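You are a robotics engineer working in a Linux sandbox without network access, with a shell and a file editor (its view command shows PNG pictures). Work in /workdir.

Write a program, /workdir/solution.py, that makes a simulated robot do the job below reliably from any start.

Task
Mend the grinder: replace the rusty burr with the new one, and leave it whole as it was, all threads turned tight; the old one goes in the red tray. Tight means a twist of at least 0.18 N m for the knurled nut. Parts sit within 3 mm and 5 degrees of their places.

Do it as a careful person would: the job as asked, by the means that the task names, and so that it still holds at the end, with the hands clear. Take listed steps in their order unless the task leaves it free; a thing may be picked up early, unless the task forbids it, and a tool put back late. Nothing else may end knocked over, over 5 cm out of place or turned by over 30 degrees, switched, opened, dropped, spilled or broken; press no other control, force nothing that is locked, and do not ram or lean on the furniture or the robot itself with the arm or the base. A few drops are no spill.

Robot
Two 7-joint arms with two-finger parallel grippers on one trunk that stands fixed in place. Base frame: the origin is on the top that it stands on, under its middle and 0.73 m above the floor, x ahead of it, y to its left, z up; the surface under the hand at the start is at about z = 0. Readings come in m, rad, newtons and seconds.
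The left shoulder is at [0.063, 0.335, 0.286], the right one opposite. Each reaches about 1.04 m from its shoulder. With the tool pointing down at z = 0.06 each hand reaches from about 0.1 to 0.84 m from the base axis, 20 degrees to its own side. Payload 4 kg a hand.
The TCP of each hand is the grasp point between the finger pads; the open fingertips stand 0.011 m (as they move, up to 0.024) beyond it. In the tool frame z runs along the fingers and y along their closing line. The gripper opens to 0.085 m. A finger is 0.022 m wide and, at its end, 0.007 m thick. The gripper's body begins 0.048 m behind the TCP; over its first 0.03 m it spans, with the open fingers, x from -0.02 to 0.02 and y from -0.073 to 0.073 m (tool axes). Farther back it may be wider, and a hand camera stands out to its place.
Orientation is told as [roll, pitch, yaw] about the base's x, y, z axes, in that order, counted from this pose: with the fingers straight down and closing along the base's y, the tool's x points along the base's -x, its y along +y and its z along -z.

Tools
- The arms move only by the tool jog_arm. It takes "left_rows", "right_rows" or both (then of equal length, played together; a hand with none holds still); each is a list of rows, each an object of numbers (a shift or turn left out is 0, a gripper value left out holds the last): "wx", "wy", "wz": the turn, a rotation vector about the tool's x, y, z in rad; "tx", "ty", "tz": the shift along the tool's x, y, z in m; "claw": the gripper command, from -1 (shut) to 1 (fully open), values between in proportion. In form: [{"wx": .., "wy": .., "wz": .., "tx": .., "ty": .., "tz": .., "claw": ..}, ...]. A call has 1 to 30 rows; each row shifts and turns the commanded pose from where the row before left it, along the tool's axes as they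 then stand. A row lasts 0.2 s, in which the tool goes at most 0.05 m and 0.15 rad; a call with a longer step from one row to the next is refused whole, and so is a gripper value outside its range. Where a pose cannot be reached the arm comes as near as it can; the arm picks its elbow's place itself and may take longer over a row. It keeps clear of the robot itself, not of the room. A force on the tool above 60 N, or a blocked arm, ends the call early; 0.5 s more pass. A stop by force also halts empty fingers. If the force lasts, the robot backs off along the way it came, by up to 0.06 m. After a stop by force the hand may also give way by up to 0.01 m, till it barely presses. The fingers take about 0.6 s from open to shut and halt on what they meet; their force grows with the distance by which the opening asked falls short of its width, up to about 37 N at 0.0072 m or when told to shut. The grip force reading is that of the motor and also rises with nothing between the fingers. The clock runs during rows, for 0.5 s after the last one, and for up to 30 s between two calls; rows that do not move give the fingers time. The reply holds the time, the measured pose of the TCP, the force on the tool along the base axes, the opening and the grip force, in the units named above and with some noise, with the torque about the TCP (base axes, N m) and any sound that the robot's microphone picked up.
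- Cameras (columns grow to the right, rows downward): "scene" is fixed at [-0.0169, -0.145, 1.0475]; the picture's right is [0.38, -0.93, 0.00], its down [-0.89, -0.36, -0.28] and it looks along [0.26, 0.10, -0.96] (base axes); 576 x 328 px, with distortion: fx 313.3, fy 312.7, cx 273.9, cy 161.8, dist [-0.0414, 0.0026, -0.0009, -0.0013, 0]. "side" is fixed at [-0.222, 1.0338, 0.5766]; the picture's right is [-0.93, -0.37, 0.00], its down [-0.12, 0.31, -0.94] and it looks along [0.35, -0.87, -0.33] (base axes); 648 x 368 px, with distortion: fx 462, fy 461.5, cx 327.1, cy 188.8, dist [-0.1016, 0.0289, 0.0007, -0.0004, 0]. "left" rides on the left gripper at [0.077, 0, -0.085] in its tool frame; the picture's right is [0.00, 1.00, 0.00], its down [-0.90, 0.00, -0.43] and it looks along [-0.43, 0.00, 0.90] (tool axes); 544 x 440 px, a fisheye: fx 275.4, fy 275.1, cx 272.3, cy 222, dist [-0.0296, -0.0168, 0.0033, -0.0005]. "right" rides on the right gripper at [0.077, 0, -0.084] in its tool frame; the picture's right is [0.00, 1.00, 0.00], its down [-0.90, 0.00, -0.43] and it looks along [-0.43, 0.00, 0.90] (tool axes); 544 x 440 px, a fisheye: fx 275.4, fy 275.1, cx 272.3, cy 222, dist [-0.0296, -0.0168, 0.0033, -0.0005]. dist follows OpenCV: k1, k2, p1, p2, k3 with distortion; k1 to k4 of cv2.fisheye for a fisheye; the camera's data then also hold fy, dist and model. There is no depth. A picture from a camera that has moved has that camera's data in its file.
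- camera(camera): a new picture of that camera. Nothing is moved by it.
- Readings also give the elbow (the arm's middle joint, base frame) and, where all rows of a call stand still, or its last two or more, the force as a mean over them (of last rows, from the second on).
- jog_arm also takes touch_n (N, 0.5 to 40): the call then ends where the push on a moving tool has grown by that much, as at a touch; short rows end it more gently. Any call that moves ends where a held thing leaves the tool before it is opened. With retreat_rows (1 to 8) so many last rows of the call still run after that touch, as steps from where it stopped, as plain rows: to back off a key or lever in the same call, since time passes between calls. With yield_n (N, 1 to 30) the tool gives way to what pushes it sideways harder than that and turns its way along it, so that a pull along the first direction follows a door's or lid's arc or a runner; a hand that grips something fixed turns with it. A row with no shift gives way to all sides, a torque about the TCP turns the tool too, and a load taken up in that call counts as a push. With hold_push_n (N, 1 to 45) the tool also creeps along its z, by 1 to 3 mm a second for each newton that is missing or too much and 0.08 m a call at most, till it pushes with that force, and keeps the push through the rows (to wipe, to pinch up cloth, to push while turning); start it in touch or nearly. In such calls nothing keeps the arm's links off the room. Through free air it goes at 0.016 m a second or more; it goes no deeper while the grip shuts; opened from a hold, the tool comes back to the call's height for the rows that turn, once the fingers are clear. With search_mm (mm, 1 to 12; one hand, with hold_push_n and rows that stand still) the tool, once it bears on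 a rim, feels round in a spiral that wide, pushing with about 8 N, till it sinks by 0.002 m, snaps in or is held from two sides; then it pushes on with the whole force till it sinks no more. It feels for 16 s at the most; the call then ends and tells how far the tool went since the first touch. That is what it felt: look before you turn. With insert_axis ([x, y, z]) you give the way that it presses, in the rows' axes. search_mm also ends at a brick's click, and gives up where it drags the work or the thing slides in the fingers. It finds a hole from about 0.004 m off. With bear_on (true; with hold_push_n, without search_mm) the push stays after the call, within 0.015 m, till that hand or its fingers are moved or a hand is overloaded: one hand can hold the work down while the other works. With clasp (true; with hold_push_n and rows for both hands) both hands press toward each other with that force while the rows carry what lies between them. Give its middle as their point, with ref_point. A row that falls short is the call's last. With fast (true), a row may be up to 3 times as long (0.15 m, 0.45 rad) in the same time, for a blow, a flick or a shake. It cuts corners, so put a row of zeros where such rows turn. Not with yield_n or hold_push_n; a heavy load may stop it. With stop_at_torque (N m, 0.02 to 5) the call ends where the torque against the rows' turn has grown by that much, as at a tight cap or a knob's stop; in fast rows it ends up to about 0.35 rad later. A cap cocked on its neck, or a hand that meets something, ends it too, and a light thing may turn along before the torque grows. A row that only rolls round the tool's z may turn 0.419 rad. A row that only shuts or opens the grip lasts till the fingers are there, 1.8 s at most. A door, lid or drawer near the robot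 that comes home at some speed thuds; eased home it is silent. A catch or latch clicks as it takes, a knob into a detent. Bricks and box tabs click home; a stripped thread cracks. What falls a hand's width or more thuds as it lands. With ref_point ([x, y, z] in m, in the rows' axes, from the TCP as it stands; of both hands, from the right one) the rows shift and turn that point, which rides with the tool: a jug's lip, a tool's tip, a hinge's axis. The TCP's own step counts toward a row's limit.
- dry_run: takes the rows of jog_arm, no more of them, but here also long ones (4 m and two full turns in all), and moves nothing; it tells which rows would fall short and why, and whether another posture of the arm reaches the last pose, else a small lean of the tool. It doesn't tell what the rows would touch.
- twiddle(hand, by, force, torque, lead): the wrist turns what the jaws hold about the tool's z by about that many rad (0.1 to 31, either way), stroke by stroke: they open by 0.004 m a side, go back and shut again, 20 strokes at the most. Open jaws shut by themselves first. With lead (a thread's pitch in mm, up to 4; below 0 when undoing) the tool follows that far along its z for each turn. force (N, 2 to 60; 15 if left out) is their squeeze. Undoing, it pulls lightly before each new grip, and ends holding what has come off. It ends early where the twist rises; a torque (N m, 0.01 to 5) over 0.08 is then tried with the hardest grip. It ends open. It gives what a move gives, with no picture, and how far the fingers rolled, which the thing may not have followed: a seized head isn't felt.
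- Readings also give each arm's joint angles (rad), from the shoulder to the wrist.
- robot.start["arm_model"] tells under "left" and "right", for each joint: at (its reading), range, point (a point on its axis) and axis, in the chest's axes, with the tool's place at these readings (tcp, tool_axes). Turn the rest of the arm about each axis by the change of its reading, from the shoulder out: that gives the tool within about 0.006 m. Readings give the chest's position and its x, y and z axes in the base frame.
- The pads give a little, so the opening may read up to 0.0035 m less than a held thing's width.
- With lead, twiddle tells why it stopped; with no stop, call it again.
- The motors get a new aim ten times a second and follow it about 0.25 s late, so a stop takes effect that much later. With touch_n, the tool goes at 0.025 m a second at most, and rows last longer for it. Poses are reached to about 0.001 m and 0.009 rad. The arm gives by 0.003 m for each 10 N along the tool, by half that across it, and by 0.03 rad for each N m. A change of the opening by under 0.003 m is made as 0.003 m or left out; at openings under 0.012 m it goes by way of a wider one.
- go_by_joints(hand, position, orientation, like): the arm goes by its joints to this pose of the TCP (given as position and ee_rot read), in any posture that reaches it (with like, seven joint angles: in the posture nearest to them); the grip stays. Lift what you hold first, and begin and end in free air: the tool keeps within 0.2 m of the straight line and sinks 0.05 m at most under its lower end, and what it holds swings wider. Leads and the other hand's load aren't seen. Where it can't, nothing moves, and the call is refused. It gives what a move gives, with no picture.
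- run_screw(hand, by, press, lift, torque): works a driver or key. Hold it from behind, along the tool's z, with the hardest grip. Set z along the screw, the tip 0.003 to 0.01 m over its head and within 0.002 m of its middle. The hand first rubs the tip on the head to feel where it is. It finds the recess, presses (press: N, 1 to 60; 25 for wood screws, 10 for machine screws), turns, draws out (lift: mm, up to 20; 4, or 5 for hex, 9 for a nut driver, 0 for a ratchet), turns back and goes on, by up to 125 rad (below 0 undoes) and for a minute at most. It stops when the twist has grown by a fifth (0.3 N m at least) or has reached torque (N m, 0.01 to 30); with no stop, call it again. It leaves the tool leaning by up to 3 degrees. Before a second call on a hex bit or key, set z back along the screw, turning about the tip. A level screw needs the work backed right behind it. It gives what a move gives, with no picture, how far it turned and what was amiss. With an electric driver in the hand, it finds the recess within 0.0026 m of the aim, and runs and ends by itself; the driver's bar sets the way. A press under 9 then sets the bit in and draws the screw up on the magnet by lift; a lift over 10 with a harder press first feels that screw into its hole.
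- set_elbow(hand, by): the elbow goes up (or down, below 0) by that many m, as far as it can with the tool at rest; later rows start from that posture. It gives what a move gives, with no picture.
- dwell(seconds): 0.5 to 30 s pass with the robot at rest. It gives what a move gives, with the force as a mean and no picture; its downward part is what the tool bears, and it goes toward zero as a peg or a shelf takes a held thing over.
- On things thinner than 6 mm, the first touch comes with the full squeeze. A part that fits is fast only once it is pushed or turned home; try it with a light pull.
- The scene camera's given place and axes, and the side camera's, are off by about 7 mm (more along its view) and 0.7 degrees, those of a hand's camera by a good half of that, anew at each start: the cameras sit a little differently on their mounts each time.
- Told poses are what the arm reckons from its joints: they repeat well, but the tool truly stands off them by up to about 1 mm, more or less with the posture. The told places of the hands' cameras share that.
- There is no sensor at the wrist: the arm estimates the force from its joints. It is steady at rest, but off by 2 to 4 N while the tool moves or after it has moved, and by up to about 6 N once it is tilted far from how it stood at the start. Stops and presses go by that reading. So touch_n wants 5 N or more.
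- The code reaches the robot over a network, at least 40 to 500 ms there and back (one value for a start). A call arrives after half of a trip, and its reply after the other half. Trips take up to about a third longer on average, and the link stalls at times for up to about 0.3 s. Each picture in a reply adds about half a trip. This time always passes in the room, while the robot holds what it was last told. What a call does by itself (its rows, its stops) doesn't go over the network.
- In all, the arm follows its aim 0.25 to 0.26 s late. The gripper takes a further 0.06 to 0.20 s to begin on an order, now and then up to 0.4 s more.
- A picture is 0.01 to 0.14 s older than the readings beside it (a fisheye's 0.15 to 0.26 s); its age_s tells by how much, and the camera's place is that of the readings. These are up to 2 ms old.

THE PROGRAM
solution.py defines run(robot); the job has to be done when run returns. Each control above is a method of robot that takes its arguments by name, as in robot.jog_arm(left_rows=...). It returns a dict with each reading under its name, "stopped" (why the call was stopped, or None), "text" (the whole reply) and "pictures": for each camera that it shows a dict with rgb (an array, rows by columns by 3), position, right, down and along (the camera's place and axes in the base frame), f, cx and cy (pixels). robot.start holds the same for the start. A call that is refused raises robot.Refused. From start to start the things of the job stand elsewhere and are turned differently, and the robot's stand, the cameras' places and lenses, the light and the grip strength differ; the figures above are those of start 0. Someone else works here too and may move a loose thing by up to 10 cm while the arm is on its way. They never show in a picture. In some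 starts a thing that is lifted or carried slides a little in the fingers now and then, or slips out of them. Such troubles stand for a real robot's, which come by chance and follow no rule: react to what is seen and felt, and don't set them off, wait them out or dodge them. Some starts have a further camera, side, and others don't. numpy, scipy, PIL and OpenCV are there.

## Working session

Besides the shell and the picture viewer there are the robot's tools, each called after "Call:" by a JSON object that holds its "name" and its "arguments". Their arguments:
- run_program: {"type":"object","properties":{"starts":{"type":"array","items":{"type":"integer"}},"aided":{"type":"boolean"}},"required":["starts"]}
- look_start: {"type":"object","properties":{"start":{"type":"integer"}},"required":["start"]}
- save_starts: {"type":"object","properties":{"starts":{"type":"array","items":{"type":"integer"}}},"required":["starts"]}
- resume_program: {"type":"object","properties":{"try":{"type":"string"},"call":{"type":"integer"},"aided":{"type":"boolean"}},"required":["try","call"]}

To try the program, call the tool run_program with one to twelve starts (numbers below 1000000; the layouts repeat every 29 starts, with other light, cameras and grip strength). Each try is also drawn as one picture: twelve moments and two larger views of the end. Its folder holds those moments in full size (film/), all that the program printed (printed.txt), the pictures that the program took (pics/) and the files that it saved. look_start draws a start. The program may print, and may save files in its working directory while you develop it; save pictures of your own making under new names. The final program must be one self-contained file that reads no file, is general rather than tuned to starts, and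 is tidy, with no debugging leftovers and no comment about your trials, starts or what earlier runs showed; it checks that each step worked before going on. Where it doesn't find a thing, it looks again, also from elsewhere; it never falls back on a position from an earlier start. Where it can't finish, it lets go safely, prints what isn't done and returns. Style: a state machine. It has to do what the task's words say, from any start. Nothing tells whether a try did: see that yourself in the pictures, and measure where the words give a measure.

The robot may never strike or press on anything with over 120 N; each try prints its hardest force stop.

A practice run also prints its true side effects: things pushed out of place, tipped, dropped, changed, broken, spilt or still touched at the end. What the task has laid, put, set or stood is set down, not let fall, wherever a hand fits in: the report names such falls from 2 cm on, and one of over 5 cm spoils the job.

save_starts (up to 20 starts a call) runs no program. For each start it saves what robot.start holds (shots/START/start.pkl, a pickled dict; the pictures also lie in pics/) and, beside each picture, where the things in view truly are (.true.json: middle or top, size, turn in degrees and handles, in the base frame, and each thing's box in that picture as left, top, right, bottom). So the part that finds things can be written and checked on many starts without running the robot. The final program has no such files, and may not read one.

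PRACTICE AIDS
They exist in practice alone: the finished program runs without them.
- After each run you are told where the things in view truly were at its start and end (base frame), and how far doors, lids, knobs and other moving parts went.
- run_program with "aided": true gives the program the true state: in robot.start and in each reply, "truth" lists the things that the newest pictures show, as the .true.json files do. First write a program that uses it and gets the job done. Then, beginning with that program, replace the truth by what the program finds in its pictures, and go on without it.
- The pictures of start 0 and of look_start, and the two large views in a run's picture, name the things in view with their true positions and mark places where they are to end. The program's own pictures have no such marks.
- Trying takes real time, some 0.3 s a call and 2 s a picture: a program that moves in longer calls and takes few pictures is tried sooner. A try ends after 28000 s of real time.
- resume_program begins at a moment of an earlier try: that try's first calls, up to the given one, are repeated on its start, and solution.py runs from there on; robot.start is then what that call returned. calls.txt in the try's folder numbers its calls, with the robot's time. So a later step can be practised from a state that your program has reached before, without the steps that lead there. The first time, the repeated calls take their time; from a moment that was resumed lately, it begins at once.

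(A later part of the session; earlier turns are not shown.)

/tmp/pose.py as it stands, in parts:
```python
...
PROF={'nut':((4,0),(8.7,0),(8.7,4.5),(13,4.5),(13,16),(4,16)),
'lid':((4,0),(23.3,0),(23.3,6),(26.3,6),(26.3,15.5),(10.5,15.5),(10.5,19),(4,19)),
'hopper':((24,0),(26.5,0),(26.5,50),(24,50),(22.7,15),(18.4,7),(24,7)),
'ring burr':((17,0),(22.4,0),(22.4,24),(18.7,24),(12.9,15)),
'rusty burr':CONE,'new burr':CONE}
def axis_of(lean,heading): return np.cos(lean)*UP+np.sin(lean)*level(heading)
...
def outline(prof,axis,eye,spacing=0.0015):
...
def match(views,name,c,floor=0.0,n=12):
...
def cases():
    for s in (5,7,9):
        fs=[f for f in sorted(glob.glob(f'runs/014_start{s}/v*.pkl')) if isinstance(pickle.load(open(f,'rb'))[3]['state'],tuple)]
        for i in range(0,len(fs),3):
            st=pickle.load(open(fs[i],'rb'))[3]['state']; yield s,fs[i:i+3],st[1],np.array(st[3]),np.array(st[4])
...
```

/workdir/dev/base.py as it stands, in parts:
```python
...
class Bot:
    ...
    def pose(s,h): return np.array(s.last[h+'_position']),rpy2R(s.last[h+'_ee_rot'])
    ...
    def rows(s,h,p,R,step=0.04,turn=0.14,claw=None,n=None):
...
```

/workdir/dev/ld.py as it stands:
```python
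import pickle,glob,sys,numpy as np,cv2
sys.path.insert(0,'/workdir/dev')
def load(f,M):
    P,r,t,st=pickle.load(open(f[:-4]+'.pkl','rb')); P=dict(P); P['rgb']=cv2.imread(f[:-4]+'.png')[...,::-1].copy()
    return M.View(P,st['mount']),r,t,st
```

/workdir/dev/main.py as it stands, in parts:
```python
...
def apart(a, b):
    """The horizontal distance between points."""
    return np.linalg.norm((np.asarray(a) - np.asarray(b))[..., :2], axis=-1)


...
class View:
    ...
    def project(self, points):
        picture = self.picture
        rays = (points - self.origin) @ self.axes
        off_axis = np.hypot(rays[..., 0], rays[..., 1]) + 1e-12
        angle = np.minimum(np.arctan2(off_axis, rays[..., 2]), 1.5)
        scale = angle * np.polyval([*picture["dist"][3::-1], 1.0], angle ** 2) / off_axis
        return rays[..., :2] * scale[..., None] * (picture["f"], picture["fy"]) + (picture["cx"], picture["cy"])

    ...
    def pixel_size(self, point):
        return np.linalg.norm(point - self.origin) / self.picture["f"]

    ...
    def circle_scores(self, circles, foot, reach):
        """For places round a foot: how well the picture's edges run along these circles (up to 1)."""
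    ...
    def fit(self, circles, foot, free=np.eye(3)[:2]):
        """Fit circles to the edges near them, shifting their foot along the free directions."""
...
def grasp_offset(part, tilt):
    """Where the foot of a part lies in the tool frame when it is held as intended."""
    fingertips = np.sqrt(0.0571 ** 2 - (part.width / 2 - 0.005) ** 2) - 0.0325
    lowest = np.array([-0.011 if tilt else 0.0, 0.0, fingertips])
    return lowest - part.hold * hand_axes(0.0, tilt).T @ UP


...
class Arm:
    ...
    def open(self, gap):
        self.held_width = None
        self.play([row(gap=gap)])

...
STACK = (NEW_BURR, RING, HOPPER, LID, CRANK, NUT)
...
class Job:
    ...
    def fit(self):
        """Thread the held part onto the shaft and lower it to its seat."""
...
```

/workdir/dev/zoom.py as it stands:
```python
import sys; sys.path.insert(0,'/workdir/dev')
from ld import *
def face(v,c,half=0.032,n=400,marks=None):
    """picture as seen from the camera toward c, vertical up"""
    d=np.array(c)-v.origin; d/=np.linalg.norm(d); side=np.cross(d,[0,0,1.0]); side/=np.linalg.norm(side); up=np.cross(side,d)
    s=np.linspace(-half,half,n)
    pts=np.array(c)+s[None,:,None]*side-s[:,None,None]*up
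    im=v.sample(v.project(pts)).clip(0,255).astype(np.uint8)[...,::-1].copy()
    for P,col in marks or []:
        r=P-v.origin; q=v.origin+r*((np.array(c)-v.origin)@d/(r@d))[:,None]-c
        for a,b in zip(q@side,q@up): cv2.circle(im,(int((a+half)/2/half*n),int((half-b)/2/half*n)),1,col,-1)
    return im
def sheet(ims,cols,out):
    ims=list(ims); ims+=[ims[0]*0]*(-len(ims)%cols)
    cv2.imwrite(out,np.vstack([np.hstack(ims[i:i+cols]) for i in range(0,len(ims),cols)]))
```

View /tmp/m1.png

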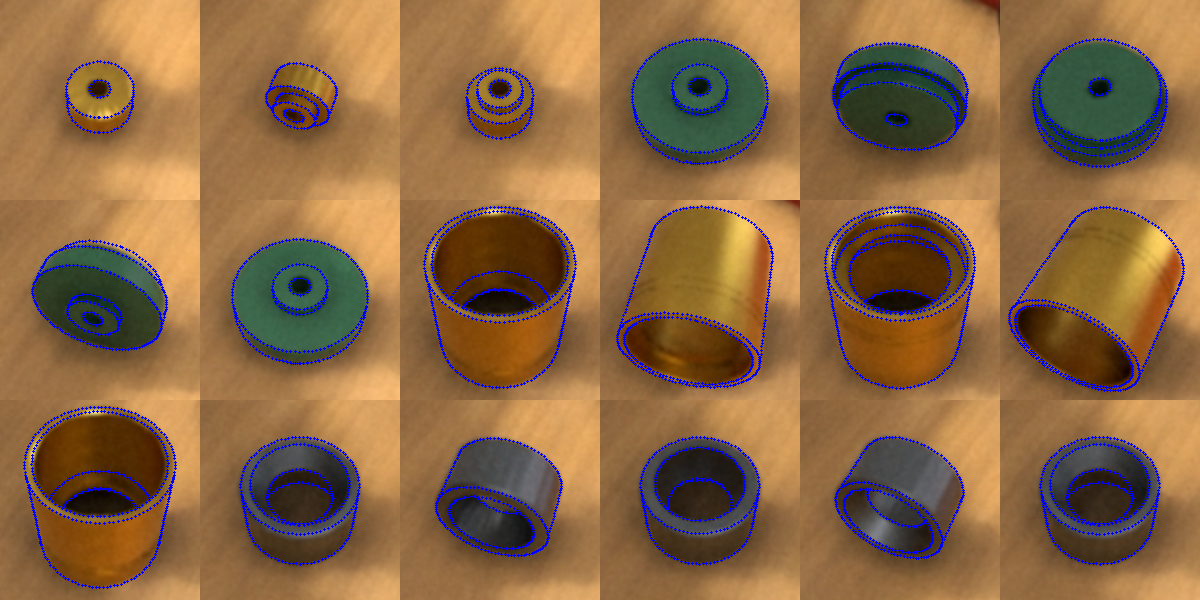

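```bash
cd /workdir; cat > /tmp/pose2.py <<'E'
import sys; sys.path.insert(0,'/tmp')
import pose; from pose import *
C=list(cases()); rows={}
for eps in (10,30):
  pose.EPS=eps
  for s,fs,name,c,up in C:
    V=[load(f,M)[0] for f in fs]
    for use in ((0,2),(2,),(1,2)):
        VV=[V[k] for k in use]; r=match(VV,name,c)
        n=[]
        for b in r:
            ax=axis_of(*b[1:3]); t=0
            for v in VV:
                P,T=outline(PROF[name],ax,v.origin-b[3]); t+=(np.linalg.norm(v.project(b[3]+P+1e-4*T)-v.project(b[3]+P),axis=1)/1e-4*v.pixel_size(b[3])).sum()
            n.append(t)
        ok=[axis_of(*b[1:3])@up>0.8 for b in r]
        rows.setdefault((eps,use),[]).append((name,round(up[2]),np.array([b[0] for b in r]),np.array(n),np.array(ok)))
pickle.dump(rows,open('/tmp/rows.pkl','wb'))
for key,R in rows.items():
    for tau in (0,0.1,0.15,0.2,0.25):
        m={}
        for name,u,s,n,ok in R:
            e=(s-tau)*n; m.setdefault((name[:3],u),[]).append((e[ok].max()-e[~ok].max())/e.max())
        print(key,tau,' '.join(f'{k[0]}{k[1]:+d}:{min(v):.2f}' for k,v in m.items()))
E
python /tmp/pose2.py
```

```text
(10, (0, 2)) 0 nut+1:0.02 nut+0:0.20 nut-1:0.34 lid+1:0.17 lid+0:0.26 lid-1:0.26 hop+1:-0.00 hop+0:-0.02 hop-1:0.28 rin+1:0.39 rin+0:0.04 rin-1:0.26
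(10, (0, 2)) 0.1 nut+1:0.20 nut+0:0.23 nut-1:0.34 lid+1:0.27 lid+0:0.35 lid-1:0.28 hop+1:0.07 hop+0:0.05 hop-1:0.31 rin+1:0.47 rin+0:0.06 rin-1:0.35
(10, (0, 2)) 0.15 nut+1:0.36 nut+0:0.25 nut-1:0.34 lid+1:0.35 lid+0:0.43 lid-1:0.31 hop+1:0.12 hop+0:0.02 hop-1:0.34 rin+1:0.54 rin+0:0.09 rin-1:0.42
(10, (0, 2)) 0.2 nut+1:0.62 nut+0:0.29 nut-1:0.34 lid+1:0.46 lid+0:0.55 lid-1:0.34 hop+1:0.20 hop+0:-0.03 hop-1:0.38 rin+1:0.63 rin+0:0.12 rin-1:0.51
(10, (0, 2)) 0.25 nut+1:1.10 nut+0:0.38 nut-1:0.34 lid+1:0.62 lid+0:0.77 lid-1:0.40 hop+1:0.32 hop+0:-0.13 hop-1:0.43 rin+1:0.77 rin+0:0.18 rin-1:0.64Traceback (most recent call last):
  File "/tmp/pose2.py", line 23, in <module>
    e=(s-tau)*n; m.setdefault((name[:3],u),[]).append((e[ok].max()-e[~ok].max())/e.max())
                                                       ~~~~~~~~~^^
    return umr_maximum(a, axis, None, out, keepdims, initial, where)
ValueError: zero-size array to reduction operation maximum which has no identity
```

```bash
cd /workdir; cat > /tmp/pose3.py <<'E'
import sys; sys.path.insert(0,'/tmp')
import pose; from pose import *
pose.EPS=10
PROF['crank']=((4,0),(10.6,0),(10.6,14),(4,14))
names=['nut','lid','hopper','ring burr','new burr','crank']
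for s,fs,name,c,up in cases():
    if s!=9: continue
    V=[load(f,M)[0] for f in fs]
    print(f'{name:9s} {up[2]:+.0f}',' '.join(f"{n[:3]}:{max(b[0] for b in match([V[0],V[2]],n,c)):.2f}" for n in names))
V=[load(f'runs/014_start9/v0{k}.pkl',M)[0] for k in (24,26)]
for c in ([0.35,-0.1,0],[0.25,-0.08,0],[0.23,-0.22,0]):
    print('bare',' '.join(f"{n[:3]}:{max(b[0] for b in match(V,n,np.array(c,float))):.2f}" for n in names))
E
python /tmp/pose3.py
python - <<'E'
import pickle,glob,numpy as np
from scipy.spatial.transform import Rotation
D=[]
for f in glob.glob('/workdir/runs/01[1-4]*/v*.pkl'):
    P,r,t,st=pickle.load(open(f,'rb'))
    A=Rotation.from_euler('xyz',r['right_ee_rot']).as_matrix()@np.diag([-1,1,-1]); p=np.array(r['right_position'])
    h=np.arctan2(A[1,1],A[0,1])+np.pi/2; az=np.arctan2(p[1]+0.335,p[0]-0.063); q=r['right_joint angles']
    tl=np.degrees(np.arcsin(A[2,0]))
    D.append((round(tl/10),np.degrees((h-az-1.3*q[6]+np.pi)%(2*np.pi)-np.pi),np.degrees((h-1.2+np.pi)%(2*np.pi)-np.pi+1.2),q[6]))
D=np.array(D)
for k in np.unique(D[:,0]): d=D[D[:,0]==k]; print(k*10,len(d),d[:,1:].min(0).round(1),d[:,1:].max(0).round(1))
import json
H=[]
for f in sorted(glob.glob('/workdir/shots/*/pics/*scene*.true.json')+glob.glob('/workdir/shots/*/*scene*.true.json')):
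    t=json.load(open(f)); t=t if isinstance(t,list) else t.get('things',t)
    d={x['name']:x for x in t}
    try: H.append((d['grinder crank']['yaw'],))
    except KeyError: pass
print(sorted(H))
print([ (k,v.get('size')) for k,v in d.items()])
E
```

```text
nut       +1 nut:0.33 lid:0.16 hop:0.15 rin:0.16 new:0.18 cra:0.19
nut       -0 nut:0.33 lid:0.16 hop:0.16 rin:0.17 new:0.18 cra:0.21
nut       -1 nut:0.39 lid:0.15 hop:0.17 rin:0.17 new:0.18 cra:0.21
lid       +1 nut:0.19 lid:0.46 hop:0.17 rin:0.21 new:0.19 cra:0.23
lid       -0 nut:0.21 lid:0.37 hop:0.20 rin:0.18 new:0.18 cra:0.24
lid       -1 nut:0.19 lid:0.39 hop:0.17 rin:0.20 new:0.19 cra:0.19
lid       -0 nut:0.21 lid:0.33 hop:0.23 rin:0.19 new:0.18 cra:0.22
lid       +1 nut:0.19 lid:0.47 hop:0.18 rin:0.20 new:0.19 cra:0.23
hopper    +1 nut:0.22 lid:0.20 hop:0.40 rin:0.19 new:0.18 cra:0.23
hopper    -0 nut:0.30 lid:0.27 hop:0.38 rin:0.23 new:0.21 cra:0.26
hopper    -1 nut:0.23 lid:0.20 hop:0.41 rin:0.21 new:0.20 cra:0.27
hopper    +0 nut:0.31 lid:0.29 hop:0.38 rin:0.24 new:0.22 cra:0.28
hopper    +1 nut:0.23 lid:0.21 hop:0.41 rin:0.19 new:0.20 cra:0.23
ring burr +1 nut:0.34 lid:0.22 hop:0.18 rin:0.42 new:0.19 cra:0.23
ring burr +0 nut:0.27 lid:0.20 hop:0.18 rin:0.40 new:0.20 cra:0.27
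ring burr -1 nut:0.23 lid:0.23 hop:0.18 rin:0.43 new:0.19 cra:0.23
ring burr -0 nut:0.27 lid:0.20 hop:0.20 rin:0.41 new:0.21 cra:0.28
ring burr +1 nut:0.34 lid:0.24 hop:0.17 rin:0.43 new:0.20 cra:0.20
bare nut:0.16 lid:0.16 hop:0.15 rin:0.15 new:0.17 cra:0.16
bare nut:0.19 lid:0.16 hop:0.15 rin:0.16 new:0.14 cra:0.20
bare nut:0.23 lid:0.18 hop:0.16 rin:0.26 new:0.17 cra:0.25
0.0 279 [ -56.2 -102.    -2.3] [ 42.  150.    2.5]
40.0 717 [-1.761e+02  5.470e+01 -1.000e-01] [165.5 199.9   3.1]
70.0 94 [-87.9  99.6   1.1] [-23.4 100.4   2. ]
[(14.0,), (14.0,), (68.0,), (69.0,), (73.0,), (73.0,), (88.0,), (88.0,), (88.0,), (88.0,), (90.0,), (90.0,), (90.0,), (90.0,), (90.0,), (90.0,), (90.0,), (90.0,), (92.0,), (92.0,), (93.0,), (93.0,), (93.0,), (93.0,), (93.0,), (93.0,), (94.0,), (97.0,), (97.0,), (101.0,), (101.0,), (107.0,), (107.0,), (114.0,), (114.0,), (118.0,), (118.0,), (118.0,), (120.0,), (127.0,)]
[('iron spice grinder', [0.112, 0.112, 0.177]), ('new burr', [0.033, 0.031, 0.03]), ('ring burr', [0.046, 0.045, 0.024]), ('brass hopper', [0.053, 0.053, 0.05]), ('hopper lid', [0.053, 0.053, 0.019]), ('grinder crank', [0.097, 0.023, 0.04]), ('knurled nut', [0.027, 0.026, 0.016]), ('scrap', [0.104, 0.104]), ('grinder leaflet', [0.42, 0.193, 0.265]), ('coffee mill drawer', None), ('coffee mill', [0.15, 0.15, 0.165]), ('coffee mill crank', None), ('blue spares dish', [0.09, 0.09, 0.012]), ('red tray', [0.11, 0.11, 0.022])]
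```

```bash
cd /workdir; for s in 4 6 11; do echo == $s; grep -n -A14 "== fit held=ring" runs/011_start$s/printed.txt | cut -c1-170 | grep -E "touch|gauge|fit" | head -8; done; grep -n -E "^[a-z_]+: " runs/011_start*/printed.txt | cut -c1-150 | head -40
```

```text
== 4
270:== fit held=ring burr top=new burr call 200
275-   .gauge [0.3, -0.5, 0.3]
283-   .gauge [0.4, -0.3, 0.3]
284-  #210 374s 14 {touch_n: 5} [217.4,-3.4,102.7] [-0.2,42.1,-65.2] F[1.4,-0.9,1.7] Tz0.52 g44.8 q[-0.1,0.8,-0.9,2.4] TOUCH
== 6
321:== fit held=ring burr top=new burr call 235
326-   .gauge [-0.7, 0.7, -0.7]
332-   .gauge [-0.7, 0.4, -0.6]
333-  #243 377s 14 {touch_n: 5} [280.9,-1.5,106.1] [0.3,41.8,-70.0] F[-0.7,-0.6,-1.2] Tz-0.18 g44.7 q[0.3,0.6,-0.2,2.7] TOUCH
522:== fit held=ring burr top=new burr call 389
527-   .gauge [0.3, 0.5, 0.3]
535-   .gauge [0.3, 0.6, 0.3]
536-  #399 548s 14 {touch_n: 5} [281.4,-3.0,102.6] [-0.1,42.0,-70.0] F[-1.4,-1.4,0.2] Tz-0.14 g44.7 q[-0.1,0.7,-0.7,2.4] TOUCH
== 11
runs/011_start1/printed.txt:160:put_aside: the hopper meets something on its way down
runs/011_start1/printed.txt:178:put_aside: the hopper meets something on its way down
runs/011_start1/printed.txt:182:recover: the part left the fingers
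runs/011_start10/printed.txt:139:put_aside: the nut meets something on its way down
runs/011_start10/printed.txt:159:put_aside: the nut meets something on its way down
runs/011_start10/printed.txt:180:put_aside: the nut meets something on its way down
runs/011_start10/printed.txt:201:put_aside: the nut meets something on its way down
runs/011_start10/printed.txt:218:put_aside: the nut meets something on its way down
runs/011_start10/printed.txt:236:put_aside: the nut meets something on its way down
runs/011_start10/printed.txt:254:put_aside: the nut meets something on its way down
runs/011_start10/printed.txt:272:put_aside: the nut meets something on its way down
runs/011_start10/printed.txt:290:put_aside: the nut meets something on its way down
runs/011_start10/printed.txt:308:put_aside: the nut meets something on its way down
runs/011_start10/printed.txt:326:put_aside: the nut meets something on its way down
runs/011_start10/printed.txt:344:put_aside: the nut meets something on its way down
runs/011_start10/printed.txt:362:put_aside: the nut meets something on its way down
runs/011_start10/printed.txt:379:put_aside: the nut meets something on its way down
runs/011_start10/printed.txt:396:put_aside: the nut meets something on its way down
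runs/011_start11/printed.txt:157:put_aside: the part left the fingers
runs/011_start11/printed.txt:208:recover: stopped in row 5 (right hand): the force on the tool passed its limit at 73 N (the readings are from after t
runs/011_start11/printed.txt:676:discard: the part left the fingers
runs/011_start11/printed.txt:725:discard: the arm does not get to its pose
runs/011_start11/printed.txt:764:discard: the arm does not get to its pose
runs/011_start11/printed.txt:775:put_aside: the arm does not get to its pose
runs/011_start11/printed.txt:785:put_aside: the arm does not get to its pose
runs/011_start11/printed.txt:795:put_aside: the arm does not get to its pose
runs/011_start11/printed.txt:805:put_aside: the arm does not get to its pose
runs/011_start11/printed.txt:815:put_aside: the arm does not get to its pose
runs/011_start11/printed.txt:825:put_aside: the arm does not get to its pose
runs/011_start11/printed.txt:835:put_aside: the arm does not get to its pose
runs/011_start11/printed.txt:845:put_aside: the arm does not get to its pose
runs/011_start11/printed.txt:855:put_aside: the arm does not get to its pose
runs/011_start11/printed.txt:865:put_aside: the arm does not get to its pose
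runs/011_start3/printed.txt:328:pick_up: the arm does not get to its pose
runs/011_start6/printed.txt:277:pick_up: the part left the fingers
runs/011_start6/printed.txt:303:pick_up: the arm does not get to its pose
runs/011_start6/printed.txt:490:fit: the ring burr does not go in
runs/011_start6/printed.txt:594:fit: the part left the fingers
```

```bash
cd /workdir; cat > /tmp/g1.py <<'E'
import sys; sys.path.insert(0,'/workdir/dev')
from ld import *; import main as M
from scipy.spatial.transform import Rotation
parts={p.name:p for p in (M.OLD_BURR,*M.STACK)}
TN={'rusty burr':'rusty burr','new burr':'new burr','ring burr':'ring burr','hopper':'brass hopper','lid':'hopper lid','crank':'grinder crank','nut':'knurled nut'}
def level_find(v,circles,foot,reach,shifts):
    r=[v.circle_scores(circles,foot+M.UP*s,reach) for s in shifts]
    s,f=max(r,key=lambda x:x[0].max())
    return v.fit(circles,f.reshape(-1,3)[s.argmax()]),s.max()
if __name__=='__main__':
  for run in sys.argv[1:]:
    last=None; line=''
    for f in sorted(glob.glob(f'runs/{run}/v*.pkl')):
        v,r,t,st=load(f,M)
        if not st['held']: continue
        p=parts[st['held']]; A=Rotation.from_euler('xyz',r['right_ee_rot']).as_matrix()@np.diag([-1,1,-1]); pos=np.array(r['right_position'])
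        if A[2,2]<-0.9: continue
        foot=pos+A@M.grasp_offset(p,M.TILT)
        s,sc=level_find(v,p.circles,foot,0.006,np.arange(0.002,-0.021,-0.002))
        top=s.foot[2]+p.circles[0][1]; dz=s.foot[2]-foot[2]+(v.origin[2]-top)*(1-1/s.size)
        tr=[x for x in t or [] if x['name']==TN[p.name]]
        tz=f"/{1e3*(tr[0]['foot_top_z'][0]-foot[2]):+.0f}" if tr else ''
        if p is not last: print(line); line=f'{run[4:]} {p.name:10s}'
        last=p; line+=f' | {dz*1e3:+.1f}{tz} {s.support:.2f} {sc:.2f}'
    print(line[:200])
E
python /tmp/g1.py 011_start1 011_start3 011_start4 011_start6 011_start7 | cut -c1-170
```

```text
start1 lid        | +0.4/+0 0.90 0.83
start1 hopper     | -15.3/-17 0.88 0.89 | -15.5/-17 0.88 0.89
start1 ring burr  | +0.1/+0 0.67 0.68
start1 rusty burr | -20.6/+1 0.60 0.62 | +2.2/+1 0.60 0.45 | +4.0/+0 0.50 0.39 | -20.5/+0 0.61 0.61 | +1.4/+1 0.65 0.46 | +3.0/+1 0.52 0.41 | -22.1/+0 0.62 0.60 | +0.9/+1
start1 new burr   | +3.8/-0 0.80 0.81 | +4.5/-1 0.74 0.75 | +4.3/-1 0.74 0.73
start1 ring burr  | +0.2/+1 0.81 0.74 | -0.4/+0 0.93 0.89 | +0.2/+1 0.93 0.86
start1 hopper     | +1.3/+0 0.86 0.88 | +1.6/+1 0.85 0.82 | +1.3/+0 0.78 0.79
start1 lid        | +0.4/-1 0.93 0.76 | +0.3/-0 0.92 0.80 | +0.4/-0 0.77 0.72
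start1 crank      | +6.0/+0 0.86 0.87 | +6.0/+1 0.74 0.85 | +5.6/+0 0.62 0.71
start1 nut        | -7.2/-0 0.93 0.79 | -7.8/+0 0.88 0.75 | -3.8/+0 0.54 0.73

start3 lid        | +3.0/-0 0.96 0.81
start3 hopper     | +3.0/-0 0.85 0.76
start3 ring burr  | +0.8/-0 0.99 0.94
start3 rusty burr | -20.1/-0 0.68 0.58 | -0.3/+0 0.51 0.45 | +6.6/+0 0.59 0.44
start3 new burr   | +4.9/-0 0.89 0.93 | +6.2/-0 0.77 0.86 | +5.8/-1 0.72 0.80
start3 ring burr  | +1.7/+0 0.99 0.94 | +1.9/-1 1.00 0.93 | +2.5/-0 1.00 0.96
start3 hopper     | +2.3/-1 0.81 0.79 | +2.9/-1 0.85 0.82 | +2.7/-0 0.88 0.84
start3 lid        | +3.5/-0 0.99 0.74 | +3.8/+0 0.78 0.62 | +3.4/+0 0.67 0.69
start3 crank      | +9.0/-0 0.84 0.87 | +7.9/-1 0.77 0.87 | +7.9/-0 0.62 0.78
start3 nut        | -4.4/+1 0.90 0.77 | -5.2/+0 0.78 0.73 | -4.1/+1 0.61 0.70

start4 lid        | +0.2/+1 0.96 0.89
start4 hopper     | -1.0/-0 0.90 0.86
start4 ring burr  | -1.4/+1 0.88 0.89
start4 rusty burr | -31.3/+0 0.53 0.55 | +2.6/+0 0.62 0.48 | +3.1/-0 0.65 0.45
start4 new burr   | +1.6/+1 0.89 0.92 | +3.7/+1 0.83 0.90 | +3.3/+1 0.75 0.81
start4 ring burr  | -2.5/+0 0.97 0.89 | -2.4/-1 0.94 0.91 | -2.0/+0 0.87 0.83
start4 hopper     | -1.5/-0 0.87 0.82 | -1.7/-1 0.89 0.87 | -1.6/-0 0.86 0.84
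start4 lid        | -1.5/-0 0.96 0.82 | -1.4/-1 0.87 0.78 | -1.6/-1 0.73 0.84
start4 crank      | +2.2/-0 0.83 0.85 | +2.7/-0 0.64 0.69 | +3.2/+0 0.62 0.70
start4 nut        | -9.4/-0 0.91 0.78 | -8.7/-0 0.69 0.58 | -8.2/-0 0.71 0.65

start6 lid        | -0.6/+1 0.90 0.78
start6 hopper     | -1.5/-0 0.89 0.88
start6 ring burr  | -2.4/-0 0.87 0.88
start6 rusty burr | -22.7/-0 0.64 0.63 | +0.4/-0 0.60 0.45 | +0.6/-0 0.60 0.43
start6 new burr   | +0.4/-0 0.85 0.87 | +1.6/-1 0.78 0.87 | +1.3/-1 0.78 0.81
start6 ring burr  | -2.2/-0 0.88 0.81 | -2.2/+0 0.90 0.80 | -5.4/-4 0.95 0.90 | -4.6/-4 0.90 0.86 | -5.2/-4 0.92 0.86 | -5.0/-4 0.92 0.88 | -4.4/-3 0.92 0.88 | -4.7/-3 0.
start6 hopper     | -1.5/-0 0.90 0.86 | -1.4/-0 0.92 0.85 | -1.4/+0 0.87 0.84
start6 lid        | -0.7/+0 0.90 0.71 | -1.3/-0 0.88 0.69 | -1.6/-1 0.88 0.70 | -1.5/-0 0.58 0.73
start6 crank      | +3.1/-0 0.81 0.85 | +2.9/-2 0.66 0.74 | +3.2/-1 0.66 0.77
start6 nut        | -8.5/+1 0.91 0.77 | -8.0/+1 0.85 0.75 | -5.8/+1 0.58 0.67

start7 lid        | +0.9/+0 0.88 0.81
start7 hopper     | +0.5/-0 0.88 0.84
start7 ring burr  | -0.1/-0 0.86 0.89
start7 rusty burr | -25.5/+1 0.66 0.60 | +4.5/+0 0.65 0.52 | +3.0/+0 0.60 0.49
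start7 new burr   | +1.9/-1 0.86 0.85 | +2.9/-1 0.86 0.79 | +3.2/-1 0.78 0.74
start7 ring burr  | -1.1/-0 0.92 0.87 | -1.4/-1 0.95 0.92 | -1.0/-1 0.90 0.88
start7 hopper     | +0.7/+0 0.83 0.82 | +0.1/-1 0.92 0.89 | +0.8/+0 0.86 0.85
start7 lid        | +0.4/-1 0.89 0.72 | +0.2/-1 0.85 0.81 | +0.5/-0 0.54 0.76
start7 crank      | +4.2/-0 0.81 0.84 | +4.2/-0 0.74 0.82 | +5.9/-0 0.60 0.69
start7 nut        | -6.9/+1 0.94 0.74 | -7.0/+1 0.82 0.56 | -1.1/+1 0.62 0.61
```

```bash
cd /workdir; cat > /tmp/g2.py <<'E'
import sys; sys.path.insert(0,'/workdir/dev'); sys.path.insert(0,'/tmp')
from g1 import *
R={}
for run in ('011_start1','011_start3','011_start4','011_start6','011_start7','011_start9'):
    for f in sorted(glob.glob(f'runs/{run}/v*.pkl')):
        v,r,t,st=load(f,M)
        if st['held'] or st['roll_axis'] is None: continue
        A=Rotation.from_euler('xyz',r['right_ee_rot']).as_matrix()@np.diag([-1,1,-1]); pos=np.array(r['right_position'])
        if A[2,2]<-0.9 or M.apart(pos,st['axis'])>0.004 or abs(pos[2]-0.215)>0.004: continue
        n=len(st['stack'])
        for kind,p in (('on',parts[st['stack'][-1]]),('off',M.STACK[n] if n<6 else None)):
            if p is None: continue
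            s,sc=level_find(v,p.circles,st['axis']+M.UP*p.seat,0.012,np.arange(0,0.031,0.005))
            top=s.foot[2]+p.circles[0][1]; dz=s.foot[2]-p.seat+(v.origin[2]-top)*(1-1/s.size)
            R.setdefault((p.name,kind),[]).append(f'{dz*1e3:+.0f},{M.apart(s.foot,st["axis"])*1e3:.1f},{s.support:.2f},{sc:.2f}')
for k in sorted(R): print(k,' '.join(R[k][:8]))
E
python /tmp/g2.py
```

```text
('crank', 'off') -3,0.8,0.53,0.35 -9,0.3,0.54,0.37 -20,0.2,0.48,0.41 -27,0.9,0.56,0.41 -11,0.6,0.60,0.38 -20,0.2,0.53,0.30 +0,0.9,0.45,0.36 -23,0.2,0.50,0.30
('crank', 'on') +9,0.8,0.61,0.62 +9,0.5,0.87,0.61 +9,0.6,0.76,0.71 +12,0.6,0.83,0.77 +12,0.6,0.68,0.74 +11,0.6,0.73,0.70 +8,0.3,0.76,0.61 +7,0.3,0.75,0.63
('hopper', 'off') -12,8.6,0.30,0.44 -12,8.3,0.28,0.44 -12,8.6,0.25,0.42 -12,9.3,0.36,0.43 -9,9.0,0.35,0.42 -4,9.1,0.28,0.46 -5,9.6,0.30,0.44 -5,9.3,0.29,0.45
('hopper', 'on') +3,0.9,0.97,0.93 +3,0.3,0.95,0.88 +5,0.6,0.77,0.93 -3,1.6,0.67,0.93 +1,0.2,0.95,0.92 +1,0.6,0.94,0.89 +1,0.6,0.96,0.92 +1,0.4,0.96,0.93
('lid', 'off') -4,0.5,0.72,0.91 -5,0.2,0.84,0.68 -12,0.8,0.81,0.92 -2,1.0,0.74,0.80 +27,0.5,0.82,0.85 +26,1.0,0.96,0.67 -7,0.5,0.90,0.87 +29,1.0,0.83,0.65
('lid', 'on') +2,0.8,0.98,0.88 +3,0.4,0.81,0.86 +5,0.3,0.83,0.86 +5,0.5,0.67,0.81 +1,0.7,0.98,0.82 +1,0.1,0.77,0.71 +0,0.8,0.94,0.83 +0,0.3,0.92,0.81
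('new burr', 'on') +15,0.2,0.72,0.71 +15,1.4,0.66,0.70 +9,0.2,0.79,0.78 +11,0.6,0.83,0.73 +14,0.4,0.79,0.79 +10,0.4,0.72,0.65 +15,0.5,0.86,0.73
('nut', 'off') +11,0.8,0.42,0.35 +9,0.7,0.49,0.38 +23,0.6,0.62,0.47 +11,0.7,0.42,0.41 +20,0.8,0.44,0.40 +14,0.8,0.55,0.39 +11,0.4,0.38,0.32 -1,0.1,0.42,0.34
('nut', 'on') -5,0.8,0.72,0.81 -15,0.5,0.79,0.74 -0,0.6,0.65,0.73 -14,0.7,0.85,0.73 +2,0.2,0.70,0.77 -11,0.9,0.70,0.74 -9,0.3,0.78,0.75 -11,0.8,0.56,0.71
('ring burr', 'off') +21,2.6,0.36,0.58 +22,2.2,0.40,0.57 +23,1.6,0.44,0.58 +31,3.5,0.40,0.56 +34,0.8,0.80,0.73 +36,0.7,0.82,0.71 +19,1.6,0.52,0.64 +20,1.9,0.44,0.63
('ring burr', 'on') +2,0.3,0.92,0.86 +2,0.3,0.92,0.85 +2,0.4,0.89,0.82 +2,0.8,0.94,0.91 +2,1.1,0.94,0.91 -3,0.2,1.00,0.92 -3,0.5,1.00,0.94 -4,0.4,1.00,0.96
('rusty burr', 'on') +36,1.3,0.57,0.72 +53,1.2,0.35,0.71 +37,0.1,0.85,0.87 +38,0.9,0.81,0.81 +38,2.5,0.58,0.66 +40,0.9,0.91,0.85
```

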